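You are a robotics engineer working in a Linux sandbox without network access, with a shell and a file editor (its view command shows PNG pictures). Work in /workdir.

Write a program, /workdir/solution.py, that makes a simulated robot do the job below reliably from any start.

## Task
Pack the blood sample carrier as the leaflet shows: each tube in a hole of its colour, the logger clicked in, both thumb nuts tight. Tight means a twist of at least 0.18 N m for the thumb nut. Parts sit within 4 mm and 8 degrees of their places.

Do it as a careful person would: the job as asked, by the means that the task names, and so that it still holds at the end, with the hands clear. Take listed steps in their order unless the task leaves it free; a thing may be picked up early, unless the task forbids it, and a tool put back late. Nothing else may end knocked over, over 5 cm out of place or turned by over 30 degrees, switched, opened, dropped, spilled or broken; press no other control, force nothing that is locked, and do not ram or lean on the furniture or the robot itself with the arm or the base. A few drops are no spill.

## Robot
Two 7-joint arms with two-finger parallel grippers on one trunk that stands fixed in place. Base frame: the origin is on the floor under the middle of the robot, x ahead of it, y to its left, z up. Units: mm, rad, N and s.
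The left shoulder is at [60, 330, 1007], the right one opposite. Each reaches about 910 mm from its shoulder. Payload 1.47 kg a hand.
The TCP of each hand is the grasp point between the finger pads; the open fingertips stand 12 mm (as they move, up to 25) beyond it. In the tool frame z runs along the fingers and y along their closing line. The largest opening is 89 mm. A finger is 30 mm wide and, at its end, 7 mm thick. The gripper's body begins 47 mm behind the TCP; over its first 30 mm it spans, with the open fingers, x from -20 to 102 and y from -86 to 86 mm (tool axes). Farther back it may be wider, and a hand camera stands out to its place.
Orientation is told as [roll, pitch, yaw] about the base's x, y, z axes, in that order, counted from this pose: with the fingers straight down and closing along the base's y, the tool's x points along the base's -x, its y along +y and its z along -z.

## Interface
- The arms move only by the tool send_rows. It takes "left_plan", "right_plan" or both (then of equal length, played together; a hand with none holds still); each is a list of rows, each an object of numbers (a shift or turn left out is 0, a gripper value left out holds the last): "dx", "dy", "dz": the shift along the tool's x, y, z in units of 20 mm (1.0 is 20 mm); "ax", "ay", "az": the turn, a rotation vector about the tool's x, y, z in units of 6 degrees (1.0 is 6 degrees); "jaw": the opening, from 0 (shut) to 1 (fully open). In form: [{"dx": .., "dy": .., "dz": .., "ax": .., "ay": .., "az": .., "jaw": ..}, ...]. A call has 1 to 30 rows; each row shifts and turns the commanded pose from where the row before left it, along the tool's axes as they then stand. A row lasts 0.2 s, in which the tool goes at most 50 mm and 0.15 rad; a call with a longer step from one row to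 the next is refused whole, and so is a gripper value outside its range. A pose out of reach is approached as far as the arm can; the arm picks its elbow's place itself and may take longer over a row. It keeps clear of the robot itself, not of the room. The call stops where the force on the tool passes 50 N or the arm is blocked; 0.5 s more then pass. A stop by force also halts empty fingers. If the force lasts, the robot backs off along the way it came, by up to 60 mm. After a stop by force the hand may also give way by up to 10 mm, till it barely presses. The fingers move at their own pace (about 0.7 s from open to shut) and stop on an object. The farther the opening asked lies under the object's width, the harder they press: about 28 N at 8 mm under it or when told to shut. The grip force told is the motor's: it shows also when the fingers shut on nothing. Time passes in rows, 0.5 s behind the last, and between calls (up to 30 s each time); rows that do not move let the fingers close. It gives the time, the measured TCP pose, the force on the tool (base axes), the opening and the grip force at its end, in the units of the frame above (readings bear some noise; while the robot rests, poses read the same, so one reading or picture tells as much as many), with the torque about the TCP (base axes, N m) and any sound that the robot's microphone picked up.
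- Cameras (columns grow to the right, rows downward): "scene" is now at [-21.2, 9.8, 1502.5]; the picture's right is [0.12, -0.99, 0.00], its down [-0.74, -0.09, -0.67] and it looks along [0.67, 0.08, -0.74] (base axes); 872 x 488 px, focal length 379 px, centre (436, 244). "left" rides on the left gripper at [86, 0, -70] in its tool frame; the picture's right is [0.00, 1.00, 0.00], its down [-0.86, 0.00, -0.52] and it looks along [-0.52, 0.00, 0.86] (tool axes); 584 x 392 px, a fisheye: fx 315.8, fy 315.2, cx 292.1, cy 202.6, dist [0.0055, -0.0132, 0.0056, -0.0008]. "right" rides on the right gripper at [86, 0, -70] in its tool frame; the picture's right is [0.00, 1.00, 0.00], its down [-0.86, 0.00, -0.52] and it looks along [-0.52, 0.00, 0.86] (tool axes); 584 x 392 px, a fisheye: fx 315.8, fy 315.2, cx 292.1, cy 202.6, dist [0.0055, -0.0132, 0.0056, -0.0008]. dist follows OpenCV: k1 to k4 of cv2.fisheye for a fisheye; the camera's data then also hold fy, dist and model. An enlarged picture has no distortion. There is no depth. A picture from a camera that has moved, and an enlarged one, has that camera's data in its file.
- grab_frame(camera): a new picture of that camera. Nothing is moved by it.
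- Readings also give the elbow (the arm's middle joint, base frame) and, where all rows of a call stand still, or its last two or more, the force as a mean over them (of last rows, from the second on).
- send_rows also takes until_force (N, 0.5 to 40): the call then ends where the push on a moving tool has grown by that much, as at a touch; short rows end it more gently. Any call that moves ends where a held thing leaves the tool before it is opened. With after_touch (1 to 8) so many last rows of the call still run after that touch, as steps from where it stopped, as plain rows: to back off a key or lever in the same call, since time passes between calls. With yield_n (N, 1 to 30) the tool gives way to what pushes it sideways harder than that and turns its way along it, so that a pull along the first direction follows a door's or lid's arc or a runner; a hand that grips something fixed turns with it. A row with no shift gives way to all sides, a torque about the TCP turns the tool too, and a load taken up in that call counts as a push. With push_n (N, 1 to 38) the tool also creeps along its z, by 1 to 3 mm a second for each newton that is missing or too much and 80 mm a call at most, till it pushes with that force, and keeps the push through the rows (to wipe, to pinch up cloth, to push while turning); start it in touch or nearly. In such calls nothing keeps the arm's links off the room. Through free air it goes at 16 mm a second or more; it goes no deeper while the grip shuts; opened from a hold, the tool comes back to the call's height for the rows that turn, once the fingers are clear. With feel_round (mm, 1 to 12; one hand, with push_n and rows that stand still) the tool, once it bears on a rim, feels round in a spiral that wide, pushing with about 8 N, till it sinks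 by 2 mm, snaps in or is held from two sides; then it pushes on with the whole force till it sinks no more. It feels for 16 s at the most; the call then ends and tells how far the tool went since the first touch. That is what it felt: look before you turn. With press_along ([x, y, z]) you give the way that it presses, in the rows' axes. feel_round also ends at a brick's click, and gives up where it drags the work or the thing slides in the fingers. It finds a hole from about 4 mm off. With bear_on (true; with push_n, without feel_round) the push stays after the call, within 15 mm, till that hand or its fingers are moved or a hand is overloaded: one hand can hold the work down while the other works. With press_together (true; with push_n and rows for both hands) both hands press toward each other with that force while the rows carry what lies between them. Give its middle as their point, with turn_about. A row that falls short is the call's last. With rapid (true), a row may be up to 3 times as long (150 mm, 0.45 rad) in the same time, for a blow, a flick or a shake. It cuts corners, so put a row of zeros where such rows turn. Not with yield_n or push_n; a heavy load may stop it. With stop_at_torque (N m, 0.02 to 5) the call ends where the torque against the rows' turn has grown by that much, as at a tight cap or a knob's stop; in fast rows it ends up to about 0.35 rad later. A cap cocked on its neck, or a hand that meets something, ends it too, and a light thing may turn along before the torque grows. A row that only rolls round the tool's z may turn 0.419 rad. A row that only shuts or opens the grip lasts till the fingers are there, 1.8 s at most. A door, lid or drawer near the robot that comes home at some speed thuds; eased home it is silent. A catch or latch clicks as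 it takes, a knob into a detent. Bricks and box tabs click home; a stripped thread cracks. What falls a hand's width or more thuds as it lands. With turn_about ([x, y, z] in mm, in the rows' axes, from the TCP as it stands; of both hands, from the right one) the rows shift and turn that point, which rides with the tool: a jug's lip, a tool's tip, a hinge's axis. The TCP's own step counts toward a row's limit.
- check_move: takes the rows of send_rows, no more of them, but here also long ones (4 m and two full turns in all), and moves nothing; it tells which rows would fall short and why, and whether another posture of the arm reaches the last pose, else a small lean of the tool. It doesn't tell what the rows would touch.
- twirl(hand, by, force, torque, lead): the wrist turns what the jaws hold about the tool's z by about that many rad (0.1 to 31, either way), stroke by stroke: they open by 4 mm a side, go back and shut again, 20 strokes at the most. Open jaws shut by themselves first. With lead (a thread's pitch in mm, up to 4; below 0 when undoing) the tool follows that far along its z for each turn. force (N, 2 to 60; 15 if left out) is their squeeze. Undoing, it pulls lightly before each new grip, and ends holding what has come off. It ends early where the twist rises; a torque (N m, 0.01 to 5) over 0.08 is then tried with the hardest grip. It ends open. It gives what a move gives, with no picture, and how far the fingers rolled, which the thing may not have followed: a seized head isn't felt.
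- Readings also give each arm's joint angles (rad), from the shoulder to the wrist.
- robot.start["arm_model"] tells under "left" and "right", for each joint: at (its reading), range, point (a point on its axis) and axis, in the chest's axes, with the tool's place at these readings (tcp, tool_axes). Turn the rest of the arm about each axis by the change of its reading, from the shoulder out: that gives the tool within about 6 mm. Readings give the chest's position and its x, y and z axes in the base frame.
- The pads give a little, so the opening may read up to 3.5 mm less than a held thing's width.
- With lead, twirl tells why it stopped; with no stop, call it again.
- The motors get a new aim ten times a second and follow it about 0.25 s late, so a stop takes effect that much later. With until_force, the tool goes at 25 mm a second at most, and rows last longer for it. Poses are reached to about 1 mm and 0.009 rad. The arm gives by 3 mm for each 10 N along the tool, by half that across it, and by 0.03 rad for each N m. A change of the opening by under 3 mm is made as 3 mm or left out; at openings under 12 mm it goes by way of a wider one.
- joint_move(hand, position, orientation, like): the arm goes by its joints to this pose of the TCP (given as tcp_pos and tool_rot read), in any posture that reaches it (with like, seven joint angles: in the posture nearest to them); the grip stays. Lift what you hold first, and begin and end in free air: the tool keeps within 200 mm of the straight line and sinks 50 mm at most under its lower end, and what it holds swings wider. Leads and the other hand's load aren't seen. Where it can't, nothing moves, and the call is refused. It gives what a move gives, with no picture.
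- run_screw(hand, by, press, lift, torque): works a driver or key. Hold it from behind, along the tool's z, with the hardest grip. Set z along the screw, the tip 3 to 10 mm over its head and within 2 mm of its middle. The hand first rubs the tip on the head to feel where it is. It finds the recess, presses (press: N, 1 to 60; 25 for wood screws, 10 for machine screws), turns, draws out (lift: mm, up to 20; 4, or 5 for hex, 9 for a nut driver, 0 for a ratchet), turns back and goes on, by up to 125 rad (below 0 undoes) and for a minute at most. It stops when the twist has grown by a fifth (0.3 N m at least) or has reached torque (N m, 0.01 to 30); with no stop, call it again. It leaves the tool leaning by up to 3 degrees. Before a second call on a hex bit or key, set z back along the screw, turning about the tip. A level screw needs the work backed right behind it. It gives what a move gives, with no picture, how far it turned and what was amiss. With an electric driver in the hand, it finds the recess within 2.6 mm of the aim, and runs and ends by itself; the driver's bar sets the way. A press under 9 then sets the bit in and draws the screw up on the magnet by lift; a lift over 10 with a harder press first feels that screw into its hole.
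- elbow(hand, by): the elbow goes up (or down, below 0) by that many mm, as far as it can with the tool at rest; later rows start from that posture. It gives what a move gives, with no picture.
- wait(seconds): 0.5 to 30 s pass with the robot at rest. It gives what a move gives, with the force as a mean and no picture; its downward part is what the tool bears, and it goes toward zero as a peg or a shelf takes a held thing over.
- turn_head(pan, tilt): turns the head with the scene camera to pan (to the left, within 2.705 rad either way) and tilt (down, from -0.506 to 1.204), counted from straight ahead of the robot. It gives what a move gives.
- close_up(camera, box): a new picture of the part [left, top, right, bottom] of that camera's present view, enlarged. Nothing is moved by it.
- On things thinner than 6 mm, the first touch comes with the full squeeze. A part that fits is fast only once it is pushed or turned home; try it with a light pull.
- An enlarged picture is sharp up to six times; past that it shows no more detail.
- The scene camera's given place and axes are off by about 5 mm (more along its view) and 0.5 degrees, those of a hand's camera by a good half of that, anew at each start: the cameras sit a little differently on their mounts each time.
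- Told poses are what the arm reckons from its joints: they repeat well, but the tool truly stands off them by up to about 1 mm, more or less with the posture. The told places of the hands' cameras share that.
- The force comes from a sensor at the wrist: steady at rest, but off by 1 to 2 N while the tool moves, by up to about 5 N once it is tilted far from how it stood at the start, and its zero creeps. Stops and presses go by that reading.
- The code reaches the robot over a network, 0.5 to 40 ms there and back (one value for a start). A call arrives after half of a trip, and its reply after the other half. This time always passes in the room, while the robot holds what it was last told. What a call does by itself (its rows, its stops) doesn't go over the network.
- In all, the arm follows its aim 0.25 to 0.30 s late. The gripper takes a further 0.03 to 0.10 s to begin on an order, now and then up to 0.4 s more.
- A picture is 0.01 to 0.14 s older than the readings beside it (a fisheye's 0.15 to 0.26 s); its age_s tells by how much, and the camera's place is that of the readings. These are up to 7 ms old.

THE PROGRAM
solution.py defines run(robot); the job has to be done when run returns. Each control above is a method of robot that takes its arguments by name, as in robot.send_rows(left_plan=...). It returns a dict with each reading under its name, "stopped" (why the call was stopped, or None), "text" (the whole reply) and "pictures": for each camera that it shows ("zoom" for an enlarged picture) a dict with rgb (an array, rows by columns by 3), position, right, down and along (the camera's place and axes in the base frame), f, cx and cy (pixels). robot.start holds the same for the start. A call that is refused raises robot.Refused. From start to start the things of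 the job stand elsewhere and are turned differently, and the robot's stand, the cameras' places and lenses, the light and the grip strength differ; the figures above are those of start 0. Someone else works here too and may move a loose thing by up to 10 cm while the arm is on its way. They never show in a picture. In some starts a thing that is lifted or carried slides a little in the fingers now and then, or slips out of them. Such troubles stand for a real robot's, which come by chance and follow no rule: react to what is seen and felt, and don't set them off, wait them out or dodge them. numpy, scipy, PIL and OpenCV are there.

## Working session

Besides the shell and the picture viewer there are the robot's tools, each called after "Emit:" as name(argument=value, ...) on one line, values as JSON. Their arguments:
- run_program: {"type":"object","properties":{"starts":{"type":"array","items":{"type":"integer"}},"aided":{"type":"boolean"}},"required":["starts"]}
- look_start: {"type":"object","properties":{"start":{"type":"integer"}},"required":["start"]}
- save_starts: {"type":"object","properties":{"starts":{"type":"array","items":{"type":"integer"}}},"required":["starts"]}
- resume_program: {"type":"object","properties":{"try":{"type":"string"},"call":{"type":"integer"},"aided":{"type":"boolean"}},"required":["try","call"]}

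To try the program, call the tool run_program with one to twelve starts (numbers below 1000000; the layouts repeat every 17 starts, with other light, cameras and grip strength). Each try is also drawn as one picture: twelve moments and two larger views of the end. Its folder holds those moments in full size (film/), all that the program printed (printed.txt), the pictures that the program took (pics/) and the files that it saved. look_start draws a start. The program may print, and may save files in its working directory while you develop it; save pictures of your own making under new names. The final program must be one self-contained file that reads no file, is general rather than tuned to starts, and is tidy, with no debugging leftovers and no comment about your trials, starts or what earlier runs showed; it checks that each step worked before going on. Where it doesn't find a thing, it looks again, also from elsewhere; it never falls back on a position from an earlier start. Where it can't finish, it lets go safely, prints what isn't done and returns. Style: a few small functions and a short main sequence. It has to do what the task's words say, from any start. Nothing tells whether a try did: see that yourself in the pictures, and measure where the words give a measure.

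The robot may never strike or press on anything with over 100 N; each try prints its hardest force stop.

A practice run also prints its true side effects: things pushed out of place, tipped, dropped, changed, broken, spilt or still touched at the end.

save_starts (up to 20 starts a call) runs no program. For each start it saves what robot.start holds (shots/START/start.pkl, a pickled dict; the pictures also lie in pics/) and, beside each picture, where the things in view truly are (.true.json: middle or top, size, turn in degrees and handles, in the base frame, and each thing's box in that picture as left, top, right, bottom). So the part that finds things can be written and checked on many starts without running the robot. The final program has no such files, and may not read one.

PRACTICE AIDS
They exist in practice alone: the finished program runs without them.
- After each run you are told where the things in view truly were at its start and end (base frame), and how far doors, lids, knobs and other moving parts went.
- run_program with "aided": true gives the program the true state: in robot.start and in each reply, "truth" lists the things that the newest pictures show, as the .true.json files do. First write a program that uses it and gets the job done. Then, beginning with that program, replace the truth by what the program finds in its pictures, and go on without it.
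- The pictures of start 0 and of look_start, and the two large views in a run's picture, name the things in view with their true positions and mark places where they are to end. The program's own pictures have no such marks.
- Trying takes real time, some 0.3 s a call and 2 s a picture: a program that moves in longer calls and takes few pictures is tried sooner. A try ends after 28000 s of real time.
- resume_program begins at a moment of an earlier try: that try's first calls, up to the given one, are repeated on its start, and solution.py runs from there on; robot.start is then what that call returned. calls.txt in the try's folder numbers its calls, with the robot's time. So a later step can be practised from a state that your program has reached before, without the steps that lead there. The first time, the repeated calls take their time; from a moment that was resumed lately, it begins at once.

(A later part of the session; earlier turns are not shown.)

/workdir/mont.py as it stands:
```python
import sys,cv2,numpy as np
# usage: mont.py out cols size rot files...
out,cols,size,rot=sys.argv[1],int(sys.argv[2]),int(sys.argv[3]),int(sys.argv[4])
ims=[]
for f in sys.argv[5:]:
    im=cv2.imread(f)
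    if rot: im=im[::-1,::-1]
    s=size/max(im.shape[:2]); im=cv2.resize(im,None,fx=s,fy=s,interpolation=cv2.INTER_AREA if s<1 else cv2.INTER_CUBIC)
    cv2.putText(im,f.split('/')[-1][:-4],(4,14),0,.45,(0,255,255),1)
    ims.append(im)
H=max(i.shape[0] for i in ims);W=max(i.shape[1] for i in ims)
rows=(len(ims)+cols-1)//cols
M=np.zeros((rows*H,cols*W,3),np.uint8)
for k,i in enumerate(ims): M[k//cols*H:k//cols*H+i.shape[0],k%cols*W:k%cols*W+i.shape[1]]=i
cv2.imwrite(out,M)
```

Emit:
run_program(starts=[192,193,194,195,196,197,198,199,200,201,202,203])

```text
start 192: the program ran to its end; ended at 1170 s after 746 calls; force stops 0; side effects: none; picture: runs/068_start192/film.png
truly, at the start (base frame, mm): sample carrier middle [710.0, 8.0, 803.0], turned -80.0 degrees; white tube rack middle [550.0, 278.0, 761.0], turned -80.0 degrees; carrier lid middle [685.0, -394.0, 796.0], turned 167.0 degrees; purple sample tube middle [671.0, 251.0, 788.0], turned -88.0 degrees; purple sample tube middle [711.0, 212.0, 788.0], turned -88.0 degrees; red sample tube middle [668.0, 331.0, 788.0], turned -38.0 degrees; red sample tube middle [708.0, 292.0, 788.0], turned -38.0 degrees; yellow sample tube middle [673.0, 211.0, 788.0], turned -113.0 degrees; yellow sample tube middle [706.0, 332.0, 788.0], turned -113.0 degrees; green sample tube middle [670.0, 291.0, 788.0], turned -63.0 degrees; green sample tube middle [709.0, 252.0, 788.0], turned -63.0 degrees; cool pack middle [559.0, -252.0, 784.0], turned 174.0 degrees; cool pack middle [677.0, -223.0, 784.0], turned -150.0 degrees; temperature logger middle [587.0, 110.0, 782.0], turned -102.0 degrees; thumb nut middle [772.0, -167.0, 749.0], turned -155.0 degrees; thumb nut middle [525.0, 120.0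, 749.0], turned -52.0 degrees
truly, at the end (base frame, mm): sample carrier middle [709.0, 8.0, 803.0], turned -80.0 degrees; white tube rack middle [687.0, 4.0, 773.0], turned -79.0 degrees; carrier lid middle [710.0, 8.0, 822.0], turned 100.0 degrees; purple sample tube middle [665.0, 48.0, 802.0], turned -78.0 degrees; purple sample tube middle [692.0, 54.0, 802.0], turned -137.0 degrees; red sample tube middle [670.0, 17.0, 802.0], turned 7.0 degrees; red sample tube middle [698.0, 22.0, 802.0], turned -118.0 degrees; yellow sample tube middle [704.0, -9.0, 802.0], turned 167.0 degrees; yellow sample tube middle [676.0, -14.0, 802.0], turned -102.0 degrees; green sample tube middle [710.0, -40.0, 802.0], turned -142.0 degrees; green sample tube middle [683.0, -46.0, 802.0], turned -120.0 degrees; cool pack middle [753.0, -39.0, 796.0], turned 100.0 degrees; cool pack middle [733.0, 66.0, 796.0], turned -80.0 degrees; temperature logger middle [742.0, 14.0, 794.0], turned -79.0 degrees; thumb nut middle [726.0, -84.0, 860.0], turned 154.0 degrees; thumb nut middle [693.0, 101.0, 860.0], turned -41.0 degrees
Trouble (put in a cool pack): stopped in row 5 (right hand): the held thing left the tool; the commanded pose is now the measured one
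The carrier is packed.

start 193: the program ran to its end; ended at 1161 s after 720 calls; force stops 0; side effects: none; picture: runs/068_start193/film.png
truly, at the start (base frame, mm): sample carrier middle [682.0, 46.0, 803.0], turned -90.0 degrees; white tube rack middle [560.0, 250.0, 761.0], turned -109.0 degrees; carrier lid middle [696.0, -279.0, 796.0], turned 98.0 degrees; purple sample tube middle [698.0, 278.0, 788.0], turned -127.0 degrees; purple sample tube middle [705.0, 223.0, 788.0], turned -127.0 degrees; red sample tube middle [747.0, 342.0, 788.0], turned -77.0 degrees; red sample tube middle [753.0, 287.0, 788.0], turned -77.0 degrees; yellow sample tube middle [674.0, 246.0, 788.0], turned -152.0 degrees; yellow sample tube middle [777.0, 319.0, 788.0], turned -152.0 degrees; green sample tube middle [723.0, 310.0, 788.0], turned -102.0 degrees; green sample tube middle [729.0, 255.0, 788.0], turned -102.0 degrees; cool pack middle [544.0, -175.0, 784.0], turned 120.0 degrees; cool pack middle [806.0, 4.0, 784.0], turned 96.0 degrees; temperature logger middle [519.0, 83.0, 782.0], turned -82.0 degrees; thumb nut middle [570.0, 33.0, 749.0], turned -115.0 degrees; thumb nut middle [779.0, 122.0, 749.0], turned -122.0 degrees
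truly, at the end (base frame, mm): sample carrier middle [681.0, 46.0, 803.0], turned -90.0 degrees; white tube rack middle [658.0, 46.0, 773.0], turned -90.0 degrees; carrier lid middle [681.0, 45.0, 822.0], turned 90.0 degrees; purple sample tube middle [672.0, 94.0, 802.0], turned 166.0 degrees; purple sample tube middle [644.0, 94.0, 802.0], turned -127.0 degrees; red sample tube middle [645.0, 62.0, 802.0], turned -83.0 degrees; red sample tube middle [673.0, 62.0, 802.0], turned -168.0 degrees; yellow sample tube middle [644.0, 30.0, 802.0], turned -159.0 degrees; yellow sample tube middle [672.0, 30.0, 802.0], turned 118.0 degrees; green sample tube middle [672.0, -2.0, 802.0], turned 169.0 degrees; green sample tube middle [644.0, -2.0, 802.0], turned -102.0 degrees; cool pack middle [715.0, 98.0, 796.0], turned 90.0 degrees; cool pack middle [715.0, -7.0, 796.0], turned 90.0 degrees; temperature logger middle [715.0, 46.0, 794.0], turned -90.0 degrees; thumb nut middle [681.0, -48.0, 860.0], turned -172.0 degrees; thumb nut middle [681.0, 140.0, 860.0], turned -90.0 degrees
The carrier is packed.

start 194: the program ran to its end; ended at 1132 s after 719 calls; force stops 0; side effects: none; picture: runs/068_start194/film.png
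truly, at the start (base frame, mm): sample carrier middle [697.0, -26.0, 803.0], turned -109.0 degrees; white tube rack middle [579.0, 245.0, 761.0], turned 86.0 degrees; carrier lid middle [678.0, -330.0, 796.0], turned 85.0 degrees; purple sample tube middle [718.0, 212.0, 788.0], turned -83.0 degrees; purple sample tube middle [760.0, 177.0, 788.0], turned -83.0 degrees; red sample tube middle [708.0, 291.0, 788.0], turned -33.0 degrees; red sample tube middle [751.0, 256.0, 788.0], turned -33.0 degrees; yellow sample tube middle [722.0, 172.0, 788.0], turned -108.0 degrees; yellow sample tube middle [746.0, 296.0, 788.0], turned -108.0 degrees; green sample tube middle [713.0, 252.0, 788.0], turned -58.0 degrees; green sample tube middle [755.0, 216.0, 788.0], turned -58.0 degrees; cool pack middle [545.0, -108.0, 784.0], turned -19.0 degrees; cool pack middle [567.0, -182.0, 784.0], turned -68.0 degrees; temperature logger middle [582.0, 130.0, 782.0], turned -65.0 degrees; thumb nut middle [565.0, 76.0, 749.0], turned -147.0 degrees; thumb nut middle [527.0, -296.0, 749.0], turned 95.0 degrees
truly, at the end (base frame, mm): sample carrier middle [695.0, -25.0, 803.0], turned -108.0 degrees; white tube rack middle [674.0, -18.0, 773.0], turned -108.0 degrees; carrier lid middle [696.0, -26.0, 822.0], turned 72.0 degrees; purple sample tube middle [676.0, 33.0, 802.0], turned -101.0 degrees; purple sample tube middle [702.0, 24.0, 802.0], turned -71.0 degrees; red sample tube middle [666.0, 2.0, 802.0], turned -16.0 degrees; red sample tube middle [692.0, -7.0, 802.0], turned -55.0 degrees; yellow sample tube middle [682.0, -37.0, 802.0], turned -68.0 degrees; yellow sample tube middle [656.0, -29.0, 802.0], turned -134.0 degrees; green sample tube middle [672.0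, -67.0, 802.0], turned -82.0 degrees; green sample tube middle [645.0, -59.0, 802.0], turned -79.0 degrees; cool pack middle [745.0, 14.0, 796.0], turned 71.0 degrees; cool pack middle [711.0, -87.0, 796.0], turned -108.0 degrees; temperature logger middle [727.0, -36.0, 794.0], turned -108.0 degrees; thumb nut middle [725.0, 64.0, 860.0], turned -142.0 degrees; thumb nut middle [665.0, -114.0, 860.0], turned 72.0 degrees
The carrier is packed.

start 195: the program ran to its end; ended at 1208 s after 752 calls; force stops 0; side effects: none; picture: runs/068_start195/film.png
truly, at the start (base frame, mm): sample carrier middle [612.0, -96.0, 803.0], turned -91.0 degrees; white tube rack middle [732.0, 84.0, 761.0], turned -174.0 degrees; carrier lid middle [775.0, -351.0, 796.0], turned 0.0 degrees; purple sample tube middle [649.0, 207.0, 788.0], turned -97.0 degrees; purple sample tube middle [682.0, 162.0, 788.0], turned -97.0 degrees; red sample tube middle [658.0, 286.0, 788.0], turned -47.0 degrees; red sample tube middle [691.0, 242.0, 788.0], turned -47.0 degrees; yellow sample tube middle [644.0, 167.0, 788.0], turned -122.0 degrees; yellow sample tube middle [696.0, 281.0, 788.0], turned -122.0 degrees; green sample tube middle [653.0, 246.0, 788.0], turned -72.0 degrees; green sample tube middle [686.0, 202.0, 788.0], turned -72.0 degrees; cool pack middle [516.0, -277.0, 784.0], turned -100.0 degrees; cool pack middle [581.0, -359.0, 784.0], turned 64.0 degrees; temperature logger middle [575.0, 131.0, 782.0], turned -81.0 degrees; thumb nut middle [713.0, -160.0, 749.0], turned 155.0 degrees; thumb nut middle [798.0, 233.0, 749.0], turned -90.0 degrees
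truly, at the end (base frame, mm): sample carrier middle [611.0, -95.0, 803.0], turned -91.0 degrees; white tube rack middle [588.0, -94.0, 773.0], turned -91.0 degrees; carrier lid middle [611.0, -95.0, 822.0], turned 89.0 degrees; purple sample tube middle [603.0, -46.0, 802.0], turned -156.0 degrees; purple sample tube middle [575.0, -46.0, 802.0], turned -99.0 degrees; red sample tube middle [603.0, -78.0, 802.0], turned -138.0 degrees; red sample tube middle [574.0, -78.0, 802.0], turned -46.0 degrees; yellow sample tube middle [573.0, -110.0, 802.0], turned -90.0 degrees; yellow sample tube middle [602.0, -110.0, 802.0], turned 148.0 degrees; green sample tube middle [601.0, -143.0, 802.0], turned -163.0 degrees; green sample tube middle [574.0, -142.0, 802.0], turned -66.0 degrees; cool pack middle [646.0, -42.0, 796.0], turned -91.0 degrees; cool pack middle [644.0, -149.0, 796.0], turned 89.0 degrees; temperature logger middle [645.0, -96.0, 794.0], turned -91.0 degrees; thumb nut middle [609.0, -189.0, 860.0], turned -150.0 degrees; thumb nut middle [612.0, -1.0, 860.0], turned -148.0 degrees
Trouble (put on a thumb nut): the thumb nut is not in the grip
The carrier is packed.

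start 196: the program ran to its end; ended at 1186 s after 780 calls; force stops 0; side effects: none; picture: runs/068_start196/film.png
truly, at the start (base frame, mm): sample carrier middle [697.0, 102.0, 803.0], turned -69.0 degrees; white tube rack middle [565.0, 403.0, 761.0], turned -108.0 degrees; carrier lid middle [722.0, -181.0, 796.0], turned -78.0 degrees; purple sample tube middle [694.0, 321.0, 788.0], turned -64.0 degrees; purple sample tube middle [746.0, 302.0, 788.0], turned -64.0 degrees; red sample tube middle [660.0, 394.0, 788.0], turned -14.0 degrees; red sample tube middle [711.0, 374.0, 788.0], turned -14.0 degrees; yellow sample tube middle [712.0, 285.0, 788.0], turned -89.0 degrees; yellow sample tube middle [694.0, 410.0, 788.0], turned -89.0 degrees; green sample tube middle [677.0, 357.0, 788.0], turned -39.0 degrees; green sample tube middle [729.0, 338.0, 788.0], turned -39.0 degrees; cool pack middle [553.0, -89.0, 784.0], turned -10.0 degrees; cool pack middle [562.0, -184.0, 784.0], turned -147.0 degrees; temperature logger middle [562.0, 183.0, 782.0], turned -59.0 degrees; thumb nut middle [558.0, 124.0, 749.0], turned 156.0 degrees; thumb nut middle [574.0, -299.0, 749.0], turned 179.0 degrees
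truly, at the end (base frame, mm): sample carrier middle [692.0, 102.0, 803.0], turned -68.0 degrees; white tube rack middle [671.0, 93.0, 773.0], turned -68.0 degrees; carrier lid middle [693.0, 102.0, 822.0], turned -68.0 degrees; purple sample tube middle [666.0, 143.0, 802.0], turned -134.0 degrees; purple sample tube middle [640.0, 132.0, 802.0], turned -74.0 degrees; red sample tube middle [679.0, 113.0, 802.0], turned -112.0 degrees; red sample tube middle [652.0, 102.0, 802.0], turned -23.0 degrees; yellow sample tube middle [691.0, 84.0, 802.0], turned -156.0 degrees; yellow sample tube middle [664.0, 72.0, 802.0], turned -68.0 degrees; green sample tube middle [677.0, 43.0, 802.0], turned -15.0 degrees; green sample tube middle [703.0, 54.0, 802.0], turned -112.0 degrees; cool pack middle [704.0, 164.0, 796.0], turned 112.0 degrees; cool pack middle [744.0, 65.0, 796.0], turned -68.0 degrees; temperature logger middle [723.0, 115.0, 794.0], turned -68.0 degrees; thumb nut middle [656.0, 189.0, 860.0], turned 110.0 degrees; thumb nut middle [727.0, 15.0, 860.0], turned 140.0 degrees
Trouble (put in the rack): stopped in row 1 (left hand): the held thing left the tool; the commanded pose is now the measured one
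Trouble (put on a thumb nut): the thumb nut does not show in its seat
The carrier is packed.

start 197: the program ran to its end; ended at 1422 s after 897 calls; force stops 0; side effects: none; picture: runs/068_start197/film.png
truly, at the start (base frame, mm): sample carrier middle [719.0, -93.0, 803.0], turned -102.0 degrees; white tube rack middle [603.0, 176.0, 761.0], turned 111.0 degrees; carrier lid middle [691.0, -330.0, 796.0], turned 23.0 degrees; purple sample tube middle [715.0, 143.0, 788.0], turned -100.0 degrees; purple sample tube middle [745.0, 97.0, 788.0], turned -100.0 degrees; red sample tube middle [729.0, 222.0, 788.0], turned -50.0 degrees; red sample tube middle [759.0, 175.0, 788.0], turned -50.0 degrees; yellow sample tube middle [707.0, 103.0, 788.0], turned -125.0 degrees; yellow sample tube middle [766.0, 215.0, 788.0], turned -125.0 degrees; green sample tube middle [722.0, 182.0, 788.0], turned -75.0 degrees; green sample tube middle [752.0, 136.0, 788.0], turned -75.0 degrees; cool pack middle [626.0, -497.0, 784.0], turned -174.0 degrees; cool pack middle [550.0, -161.0, 784.0], turned -17.0 degrees; temperature logger middle [597.0, 52.0, 782.0], turned -91.0 degrees; thumb nut middle [603.0, -71.0, 749.0], turned -164.0 degrees; thumb nut middle [540.0, 63.0, 749.0], turned -166.0 degrees
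truly, at the end (base frame, mm): sample carrier middle [717.0, -90.0, 803.0], turned -101.0 degrees; white tube rack middle [696.0, -87.0, 773.0], turned -101.0 degrees; carrier lid middle [718.0, -90.0, 822.0], turned 79.0 degrees; purple sample tube middle [691.0, -37.0, 802.0], turned -112.0 degrees; purple sample tube middle [719.0, -42.0, 802.0], turned -112.0 degrees; red sample tube middle [713.0, -73.0, 802.0], turned -34.0 degrees; red sample tube middle [685.0, -69.0, 802.0], turned -54.0 degrees; yellow sample tube middle [707.0, -105.0, 802.0], turned -77.0 degrees; yellow sample tube middle [679.0, -100.0, 802.0], turned -138.0 degrees; green sample tube middle [700.0, -137.0, 802.0], turned -84.0 degrees; green sample tube middle [673.0, -131.0, 802.0], turned -78.0 degrees; cool pack middle [740.0, -149.0, 796.0], turned -100.0 degrees; cool pack middle [761.0, -45.0, 796.0], turned -101.0 degrees; temperature logger middle [750.0, -97.0, 794.0], turned -101.0 degrees; thumb nut middle [699.0, -183.0, 860.0], turned 153.0 degrees; thumb nut middle [735.0, 2.0, 860.0], turned 179.0 degrees
Trouble (put on the lid): the lid is not where it was
The carrier is packed.

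start 198: the program ran to its end; ended at 1149 s after 723 calls; force stops 0; side effects: none; picture: runs/068_start198/film.png
truly, at the start (base frame, mm): sample carrier middle [675.0, -106.0, 803.0], turned -89.0 degrees; white tube rack middle [579.0, 150.0, 761.0], turned -92.0 degrees; carrier lid middle [650.0, -356.0, 796.0], turned 91.0 degrees; purple sample tube middle [667.0, 135.0, 788.0], turned -82.0 degrees; purple sample tube middle [710.0, 101.0, 788.0], turned -82.0 degrees; red sample tube middle [656.0, 214.0, 788.0], turned -32.0 degrees; red sample tube middle [700.0, 180.0, 788.0], turned -32.0 degrees; yellow sample tube middle [673.0, 95.0, 788.0], turned -107.0 degrees; yellow sample tube middle [694.0, 220.0, 788.0], turned -107.0 degrees; green sample tube middle [662.0, 175.0, 788.0], turned -57.0 degrees; green sample tube middle [705.0, 140.0, 788.0], turned -57.0 degrees; cool pack middle [544.0, -237.0, 784.0], turned 116.0 degrees; cool pack middle [545.0, -478.0, 784.0], turned -90.0 degrees; temperature logger middle [558.0, -3.0, 782.0], turned -91.0 degrees; thumb nut middle [566.0, -59.0, 749.0], turned 85.0 degrees; thumb nut middle [531.0, -324.0, 749.0], turned -67.0 degrees
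truly, at the end (base frame, mm): sample carrier middle [674.0, -106.0, 803.0], turned -89.0 degrees; white tube rack middle [652.0, -105.0, 773.0], turned -89.0 degrees; carrier lid middle [673.0, -106.0, 822.0], turned 91.0 degrees; purple sample tube middle [665.0, -57.0, 802.0], turned -111.0 degrees; purple sample tube middle [637.0, -58.0, 802.0], turned -83.0 degrees; red sample tube middle [666.0, -89.0, 802.0], turned -113.0 degrees; red sample tube middle [637.0, -89.0, 802.0], turned -93.0 degrees; yellow sample tube middle [667.0, -121.0, 802.0], turned -46.0 degrees; yellow sample tube middle [639.0, -122.0, 802.0], turned -174.0 degrees; green sample tube middle [667.0, -153.0, 802.0], turned 6.0 degrees; green sample tube middle [639.0, -154.0, 802.0], turned -59.0 degrees; cool pack middle [709.0, -158.0, 796.0], turned 91.0 degrees; cool pack middle [707.0, -52.0, 796.0], turned -89.0 degrees; temperature logger middle [708.0, -105.0, 794.0], turned -89.0 degrees; thumb nut middle [676.0, -200.0, 860.0], turned 27.0 degrees; thumb nut middle [672.0, -12.0, 860.0], turned -72.0 degrees
Trouble (put in the rack): stopped in row 5 (right hand): the held thing left the tool; the commanded pose is now the measured one
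The carrier is packed.

start 199: the program ran to its end; ended at 1099 s after 689 calls; force stops 0; side effects: none; picture: runs/068_start199/film.png
truly, at the start (base frame, mm): sample carrier middle [660.0, 27.0, 803.0], turned -91.0 degrees; white tube rack middle [549.0, 295.0, 761.0], turned -91.0 degrees; carrier lid middle [752.0, -288.0, 796.0], turned 148.0 degrees; purple sample tube middle [661.0, 254.0, 788.0], turned -79.0 degrees; purple sample tube middle [706.0, 222.0, 788.0], turned -79.0 degrees; red sample tube middle [646.0, 333.0, 788.0], turned -29.0 degrees; red sample tube middle [691.0, 301.0, 788.0], turned -29.0 degrees; yellow sample tube middle [669.0, 215.0, 788.0], turned -104.0 degrees; yellow sample tube middle [684.0, 340.0, 788.0], turned -104.0 degrees; green sample tube middle [654.0, 294.0, 788.0], turned -54.0 degrees; green sample tube middle [699.0, 261.0, 788.0], turned -54.0 degrees; cool pack middle [797.0, 126.0, 784.0], turned -96.0 degrees; cool pack middle [546.0, -140.0, 784.0], turned -140.0 degrees; temperature logger middle [563.0, 147.0, 782.0], turned -75.0 degrees; thumb nut middle [522.0, -245.0, 749.0], turned -57.0 degrees; thumb nut middle [550.0, 59.0, 749.0], turned -142.0 degrees
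truly, at the end (base frame, mm): sample carrier middle [659.0, 27.0, 803.0], turned -91.0 degrees; white tube rack middle [636.0, 27.0, 773.0], turned -91.0 degrees; carrier lid middle [660.0, 26.0, 822.0], turned 89.0 degrees; purple sample tube middle [651.0, 75.0, 802.0], turned -110.0 degrees; purple sample tube middle [622.0, 75.0, 802.0], turned -80.0 degrees; red sample tube middle [651.0, 43.0, 802.0], turned -121.0 degrees; red sample tube middle [622.0, 43.0, 802.0], turned -2.0 degrees; yellow sample tube middle [621.0, 11.0, 802.0], turned -105.0 degrees; yellow sample tube middle [650.0, 11.0, 802.0], turned 165.0 degrees; green sample tube middle [650.0, -21.0, 802.0], turned -146.0 degrees; green sample tube middle [621.0, -21.0, 802.0], turned -54.0 degrees; cool pack middle [692.0, -27.0, 796.0], turned -91.0 degrees; cool pack middle [694.0, 79.0, 796.0], turned -91.0 degrees; temperature logger middle [693.0, 27.0, 794.0], turned -92.0 degrees; thumb nut middle [660.0, 121.0, 860.0], turned -57.0 degrees; thumb nut middle [657.0, -67.0, 860.0], turned 157.0 degrees
The carrier is packed.

start 200: the program ran to its end; ended at 1136 s after 698 calls; force stops 0; side effects: none; picture: runs/068_start200/film.png
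truly, at the start (base frame, mm): sample carrier middle [697.0, -50.0, 803.0], turned 116.0 degrees; white tube rack middle [575.0, 196.0, 761.0], turned 107.0 degrees; carrier lid middle [747.0, -318.0, 796.0], turned -94.0 degrees; purple sample tube middle [690.0, 187.0, 788.0], turned -76.0 degrees; purple sample tube middle [737.0, 157.0, 788.0], turned -76.0 degrees; red sample tube middle [671.0, 264.0, 788.0], turned -26.0 degrees; red sample tube middle [717.0, 235.0, 788.0], turned -26.0 degrees; yellow sample tube middle [700.0, 148.0, 788.0], turned -101.0 degrees; yellow sample tube middle [707.0, 273.0, 788.0], turned -101.0 degrees; green sample tube middle [680.0, 225.0, 788.0], turned -51.0 degrees; green sample tube middle [727.0, 196.0, 788.0], turned -51.0 degrees; cool pack middle [540.0, -243.0, 784.0], turned 121.0 degrees; cool pack middle [626.0, -403.0, 784.0], turned 9.0 degrees; temperature logger middle [556.0, 7.0, 782.0], turned -113.0 degrees; thumb nut middle [530.0, 82.0, 749.0], turned 65.0 degrees; thumb nut middle [624.0, -222.0, 749.0], turned 103.0 degrees
truly, at the end (base frame, mm): sample carrier middle [697.0, -50.0, 803.0], turned 116.0 degrees; white tube rack middle [717.0, -40.0, 773.0], turned 115.0 degrees; carrier lid middle [699.0, -50.0, 822.0], turned -64.0 degrees; purple sample tube middle [751.0, -77.0, 802.0], turned -86.0 degrees; purple sample tube middle [725.0, -90.0, 802.0], turned -115.0 degrees; red sample tube middle [712.0, -61.0, 802.0], turned -87.0 degrees; red sample tube middle [737.0, -49.0, 802.0], turned -26.0 degrees; yellow sample tube middle [723.0, -20.0, 802.0], turned -110.0 degrees; yellow sample tube middle [698.0, -32.0, 802.0], turned -149.0 degrees; green sample tube middle [684.0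, -3.0, 802.0], turned -116.0 degrees; green sample tube middle [709.0, 9.0, 802.0], turned 3.0 degrees; cool pack middle [690.0, -112.0, 796.0], turned 116.0 degrees; cool pack middle [644.0, -16.0, 796.0], turned 116.0 degrees; temperature logger middle [667.0, -64.0, 794.0], turned 117.0 degrees; thumb nut middle [657.0, 35.0, 860.0], turned -1.0 degrees; thumb nut middle [738.0, -134.0, 860.0], turned 96.0 degrees
The carrier is packed.

start 201: the program ran to its end; ended at 1291 s after 954 calls; force stops 0; side effects: none; picture: runs/068_start201/film.png
truly, at the start (base frame, mm): sample carrier middle [675.0, 87.0, 803.0], turned -92.0 degrees; white tube rack middle [640.0, 327.0, 761.0], turned 63.0 degrees; carrier lid middle [663.0, -157.0, 796.0], turned -88.0 degrees; purple sample tube middle [741.0, 307.0, 788.0], turned -92.0 degrees; purple sample tube middle [777.0, 265.0, 788.0], turned -92.0 degrees; red sample tube middle [744.0, 387.0, 788.0], turned -42.0 degrees; red sample tube middle [780.0, 345.0, 788.0], turned -42.0 degrees; yellow sample tube middle [739.0, 267.0, 788.0], turned -117.0 degrees; yellow sample tube middle [782.0, 385.0, 788.0], turned -117.0 degrees; green sample tube middle [742.0, 347.0, 788.0], turned -67.0 degrees; green sample tube middle [779.0, 305.0, 788.0], turned -67.0 degrees; cool pack middle [549.0, -16.0, 784.0], turned -153.0 degrees; cool pack middle [547.0, -123.0, 784.0], turned 106.0 degrees; temperature logger middle [525.0, 61.0, 782.0], turned -111.0 degrees; thumb nut middle [781.0, 113.0, 749.0], turned -143.0 degrees; thumb nut middle [607.0, -311.0, 749.0], turned 23.0 degrees
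truly, at the end (base frame, mm): sample carrier middle [675.0, 88.0, 803.0], turned -92.0 degrees; white tube rack middle [653.0, 88.0, 773.0], turned -92.0 degrees; carrier lid middle [676.0, 88.0, 822.0], turned -92.0 degrees; purple sample tube middle [668.0, 136.0, 802.0], turned -65.0 degrees; purple sample tube middle [640.0, 136.0, 802.0], turned -94.0 degrees; red sample tube middle [668.0, 104.0, 802.0], turned -135.0 degrees; red sample tube middle [639.0, 104.0, 802.0], turned -46.0 degrees; yellow sample tube middle [667.0, 72.0, 802.0], turned 152.0 degrees; yellow sample tube middle [638.0, 72.0, 802.0], turned -114.0 degrees; green sample tube middle [666.0, 40.0, 802.0], turned -159.0 degrees; green sample tube middle [638.0, 41.0, 802.0], turned -68.0 degrees; cool pack middle [711.0, 139.0, 796.0], turned -92.0 degrees; cool pack middle [707.0, 33.0, 796.0], turned 88.0 degrees; temperature logger middle [709.0, 87.0, 794.0], turned -91.0 degrees; thumb nut middle [678.0, 182.0, 860.0], turned 130.0 degrees; thumb nut middle [672.0, -7.0, 860.0], turned -106.0 degrees
Trouble (put on the lid): stopped in row 5 (right hand): the held thing left the tool; the commanded pose is now the measured one
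Trouble (put on a thumb nut): stopped in row 4 (right hand): the held thing left the tool; the commanded pose is now the measured one
Trouble (put on a thumb nut): stopped in row 8 (right hand): the held thing left the tool; the commanded pose is now the measured one
Trouble (tighten a thumb nut): the thumb nut does not show on its post
Trouble (tighten a thumb nut): the thumb nut does not show on its post
Trouble (tighten a thumb nut): the thumb nut does not show on its post
Trouble (tighten a thumb nut): the thumb nut does not show on its post
Trouble (tighten a thumb nut): the thumb nut does not show on its post
Trouble (tighten a thumb nut): the thumb nut does not show on its post
Not done: tighten a thumb nut

start 202: the program ran to its end; ended at 1285 s after 837 calls; force stops 0; side effects: none; picture: runs/068_start202/film.png
truly, at the start (base frame, mm): sample carrier middle [730.0, -61.0, 803.0], turned -107.0 degrees; white tube rack middle [609.0, 286.0, 761.0], turned 86.0 degrees; carrier lid middle [753.0, -349.0, 796.0], turned 170.0 degrees; purple sample tube middle [722.0, 213.0, 788.0], turned -69.0 degrees; purple sample tube middle [772.0, 190.0, 788.0], turned -69.0 degrees; red sample tube middle [693.0, 288.0, 788.0], turned -19.0 degrees; red sample tube middle [743.0, 264.0, 788.0], turned -19.0 degrees; yellow sample tube middle [736.0, 176.0, 788.0], turned -94.0 degrees; yellow sample tube middle [729.0, 302.0, 788.0], turned -94.0 degrees; green sample tube middle [707.0, 251.0, 788.0], turned -44.0 degrees; green sample tube middle [757.0, 227.0, 788.0], turned -44.0 degrees; cool pack middle [589.0, -105.0, 784.0], turned -29.0 degrees; cool pack middle [589.0, -230.0, 784.0], turned -106.0 degrees; temperature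 logger middle [530.0, 76.0, 782.0], turned -108.0 degrees; thumb nut middle [588.0, -341.0, 749.0], turned 1.0 degrees; thumb nut middle [550.0, -160.0, 749.0], turned -3.0 degrees
truly, at the end (base frame, mm): sample carrier middle [730.0, -60.0, 803.0], turned -107.0 degrees; white tube rack middle [709.0, -53.0, 773.0], turned -107.0 degrees; carrier lid middle [730.0, -60.0, 822.0], turned -107.0 degrees; purple sample tube middle [710.0, -3.0, 802.0], turned -57.0 degrees; purple sample tube middle [737.0, -11.0, 802.0], turned -115.0 degrees; red sample tube middle [728.0, -42.0, 802.0], turned -39.0 degrees; red sample tube middle [701.0, -34.0, 802.0], turned -60.0 degrees; yellow sample tube middle [691.0, -65.0, 802.0], turned -103.0 degrees; yellow sample tube middle [718.0, -73.0, 802.0], turned -105.0 degrees; green sample tube middle [708.0, -103.0, 802.0], turned -63.0 degrees; green sample tube middle [682.0, -95.0, 802.0], turned -62.0 degrees; cool pack middle [747.0, -120.0, 796.0], turned -107.0 degrees; cool pack middle [778.0, -20.0, 796.0], turned -107.0 degrees; temperature logger middle [762.0, -70.0, 794.0], turned -107.0 degrees; thumb nut middle [702.0, -150.0, 860.0], turned -17.0 degrees; thumb nut middle [757.0, 30.0, 860.0], turned -16.0 degrees
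Trouble (put in the rack): the rack is not where it was
The carrier is packed.

start 203: the program ran to its end; ended at 1115 s after 717 calls; force stops 0; side effects: none; picture: runs/068_start203/film.png
truly, at the start (base frame, mm): sample carrier middle [725.0, 94.0, 803.0], turned -99.0 degrees; white tube rack middle [564.0, 338.0, 761.0], turned 72.0 degrees; carrier lid middle [757.0, -190.0, 796.0], turned 89.0 degrees; purple sample tube middle [695.0, 312.0, 788.0], turned -97.0 degrees; purple sample tube middle [728.0, 268.0, 788.0], turned -97.0 degrees; red sample tube middle [705.0, 392.0, 788.0], turned -47.0 degrees; red sample tube middle [738.0, 348.0, 788.0], turned -47.0 degrees; yellow sample tube middle [691.0, 273.0, 788.0], turned -122.0 degrees; yellow sample tube middle [742.0, 387.0, 788.0], turned -122.0 degrees; green sample tube middle [700.0, 352.0, 788.0], turned -72.0 degrees; green sample tube middle [733.0, 308.0, 788.0], turned -72.0 degrees; cool pack middle [562.0, -13.0, 784.0], turned -15.0 degrees; cool pack middle [655.0, -86.0, 784.0], turned 119.0 degrees; temperature logger middle [579.0, 186.0, 782.0], turned -83.0 degrees; thumb nut middle [548.0, 113.0, 749.0], turned -22.0 degrees; thumb nut middle [570.0, -306.0, 749.0], turned 85.0 degrees
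truly, at the end (base frame, mm): sample carrier middle [723.0, 96.0, 803.0], turned -99.0 degrees; white tube rack middle [701.0, 99.0, 773.0], turned -99.0 degrees; carrier lid middle [723.0, 95.0, 822.0], turned 81.0 degrees; purple sample tube middle [722.0, 145.0, 802.0], turned -73.0 degrees; purple sample tube middle [695.0, 149.0, 802.0], turned -106.0 degrees; red sample tube middle [690.0, 117.0, 802.0], turned -52.0 degrees; red sample tube middle [717.0, 112.0, 802.0], turned -54.0 degrees; yellow sample tube middle [712.0, 81.0, 802.0], turned -131.0 degrees; yellow sample tube middle [685.0, 86.0, 802.0], turned -119.0 degrees; green sample tube middle [707.0, 49.0, 802.0], turned -75.0 degrees; green sample tube middle [679.0, 54.0, 802.0], turned -73.0 degrees; cool pack middle [765.0, 143.0, 796.0], turned 81.0 degrees; cool pack middle [749.0, 38.0, 796.0], turned 82.0 degrees; temperature logger middle [756.0, 90.0, 794.0], turned -98.0 degrees; thumb nut middle [737.0, 188.0, 860.0], turned -28.0 degrees; thumb nut middle [709.0, 3.0, 860.0], turned 81.0 degrees
The carrier is packed.
```

View /workdir/runs/068_start201/film.png

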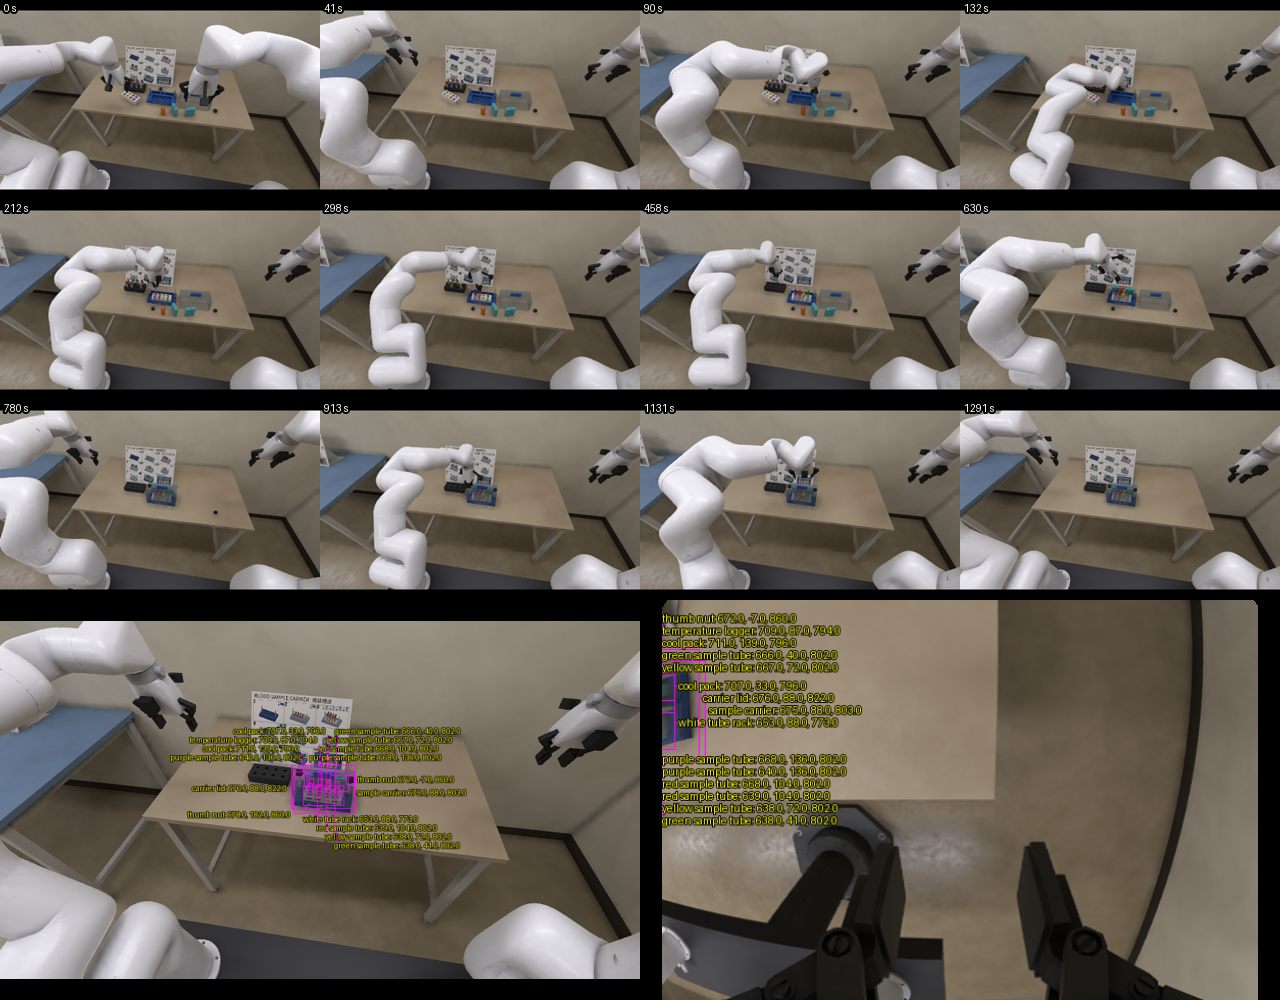

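```bash
cd /workdir; ls runs/068_start201; ls runs/068_start201/pics | grep png | tail -60 | tr '\n' ' '; grep -n "close_up" runs/068_start201/calls.txt | tail -62 | cut -c1-140
```

```text
calls.txt
film
film.png
pics
printed.txt
solution.py
584_zoom.png 596_zoom.png 602_zoom.png 606_zoom.png 617_zoom.png 629_zoom.png 635_zoom.png 639_zoom.png 655_zoom.png 659_zoom.png 663_zoom.png 667_zoom.png 673_zoom.png 678_zoom.png 682_zoom.png 685_zoom.png 702_zoom.png 706_zoom.png 711_zoom.png 715_zoom.png 721_zoom.png 725_zoom.png 729_zoom.png 732_zoom.png 743_zoom.png 756_zoom.png 763_zoom.png 831_zoom.png 839_zoom.png 843_zoom.png 847_zoom.png 851_zoom.png 857_zoom.png 861_zoom.png 866_zoom.png 874_zoom.png 878_zoom.png 883_zoom.png 887_zoom.png 893_zoom.png 897_zoom.png 902_zoom.png 910_zoom.png 914_zoom.png 918_zoom.png 922_zoom.png 928_zoom.png 933_zoom.png 938_zoom.png 946_zoom.png 950_zoom.png 954_zoom.png 958_zoom.png 964_zoom.png 970_zoom.png 975_zoom.png 984_zoom.png 988_zoom.png 992_zoom.png 996_zoom.png 547:547 687.3 s close_up
553:553 697.8 s close_up
556:556 703.3 s close_up
567:567 715.4 s close_up
579:579 726.7 s close_up
585:585 734.7 s close_up
588:588 740.2 s close_up
604:604 759.6 s close_up
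608:608 763.6 s close_up
612:612 768.2 s close_up
616:616 772.3 s close_up
622:622 779.0 s close_up
626:626 783.0 s close_up
630:630 787.3 s close_up
633:633 792.8 s close_up
650:650 815.4 s close_up
654:654 819.2 s close_up
658:658 823.9 s close_up
662:662 827.9 s close_up
668:668 834.6 s close_up
672:672 838.6 s close_up
676:676 842.8 s close_up
679:679 848.2 s close_up
690:690 861.3 s close_up
702:702 872.9 s close_up
709:709 883.5 s close_up
773:773 1076.1 s close_up
781:781 1087.0 s close_up
785:785 1090.9 s close_up
789:789 1095.6 s close_up
793:793 1099.7 s close_up
799:799 1106.5 s close_up
803:803 1110.6 s close_up
808:808 1115.7 s close_up
816:816 1126.7 s close_up
820:820 1130.5 s close_up
824:824 1135.2 s close_up
828:828 1139.2 s close_up
834:834 1146.0 s close_up
838:838 1150.0 s close_up
843:843 1156.7 s close_up
851:851 1167.6 s close_up
855:855 1171.6 s close_up
859:859 1176.3 s close_up
863:863 1180.3 s close_up
869:869 1187.0 s close_up
873:873 1191.0 s close_up
878:878 1197.8 s close_up
886:886 1208.6 s close_up
890:890 1212.4 s close_up
894:894 1217.1 s close_up
898:898 1221.1 s close_up
904:904 1228.0 s close_up
910:910 1237.7 s close_up
915:915 1243.1 s close_up
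923:923 1254.1 s close_up
927:927 1257.9 s close_up
931:931 1262.6 s close_up
935:935 1266.7 s close_up
941:941 1273.6 s close_up
945:945 1278.5 s close_up
950:950 1285.2 s close_up
```

```bash
cd /workdir && R=runs/068_start201; python3 mont.py m.png 3 420 0 $R/pics/743_zoom.png $R/pics/756_zoom.png $R/pics/763_zoom.png $R/pics/831_zoom.png $R/pics/839_zoom.png $R/pics/866_zoom.png; sed -n '676,712p;768,775p' $R/calls.txt | cut -c1-200
```

```text
676 842.8 s close_up
677 847.3 s send_rows
678 848.2 s send_rows
679 848.2 s close_up
680 849.5 s send_rows
681 850.4 s send_rows
682 851.4 s send_rows
683 853.3 s send_rows
684 854.6 s send_rows
685 856.2 s send_rows
686 857.5 s send_rows
687 859.7 s send_rows
688 860.4 s send_rows
689 861.3 s send_rows
690 861.3 s close_up
691 862.1 s send_rows
692 862.8 s send_rows
693 863.8 s send_rows
694 864.7 s send_rows
695 865.6 s send_rows
696 867.0 s send_rows
697 868.3 s send_rows
698 869.8 s send_rows
699 871.2 s send_rows
700 871.9 s send_rows
701 872.9 s send_rows
702 872.9 s close_up
703 874.0 s send_rows
704 878.0 s send_rows
705 878.7 s send_rows
706 881.8 s send_rows
707 882.5 s send_rows
708 883.5 s send_rows
709 883.5 s close_up
710 884.4 s send_rows
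711 885.4 s send_rows
712 886.3 s send_rows
768 1069.6 s send_rows
769 1070.3 s send_rows
770 1074.5 s send_rows
771 1075.2 s send_rows
772 1076.1 s send_rows
773 1076.1 s close_up
774 1076.9 s send_rows
775 1077.6 s send_rows
```

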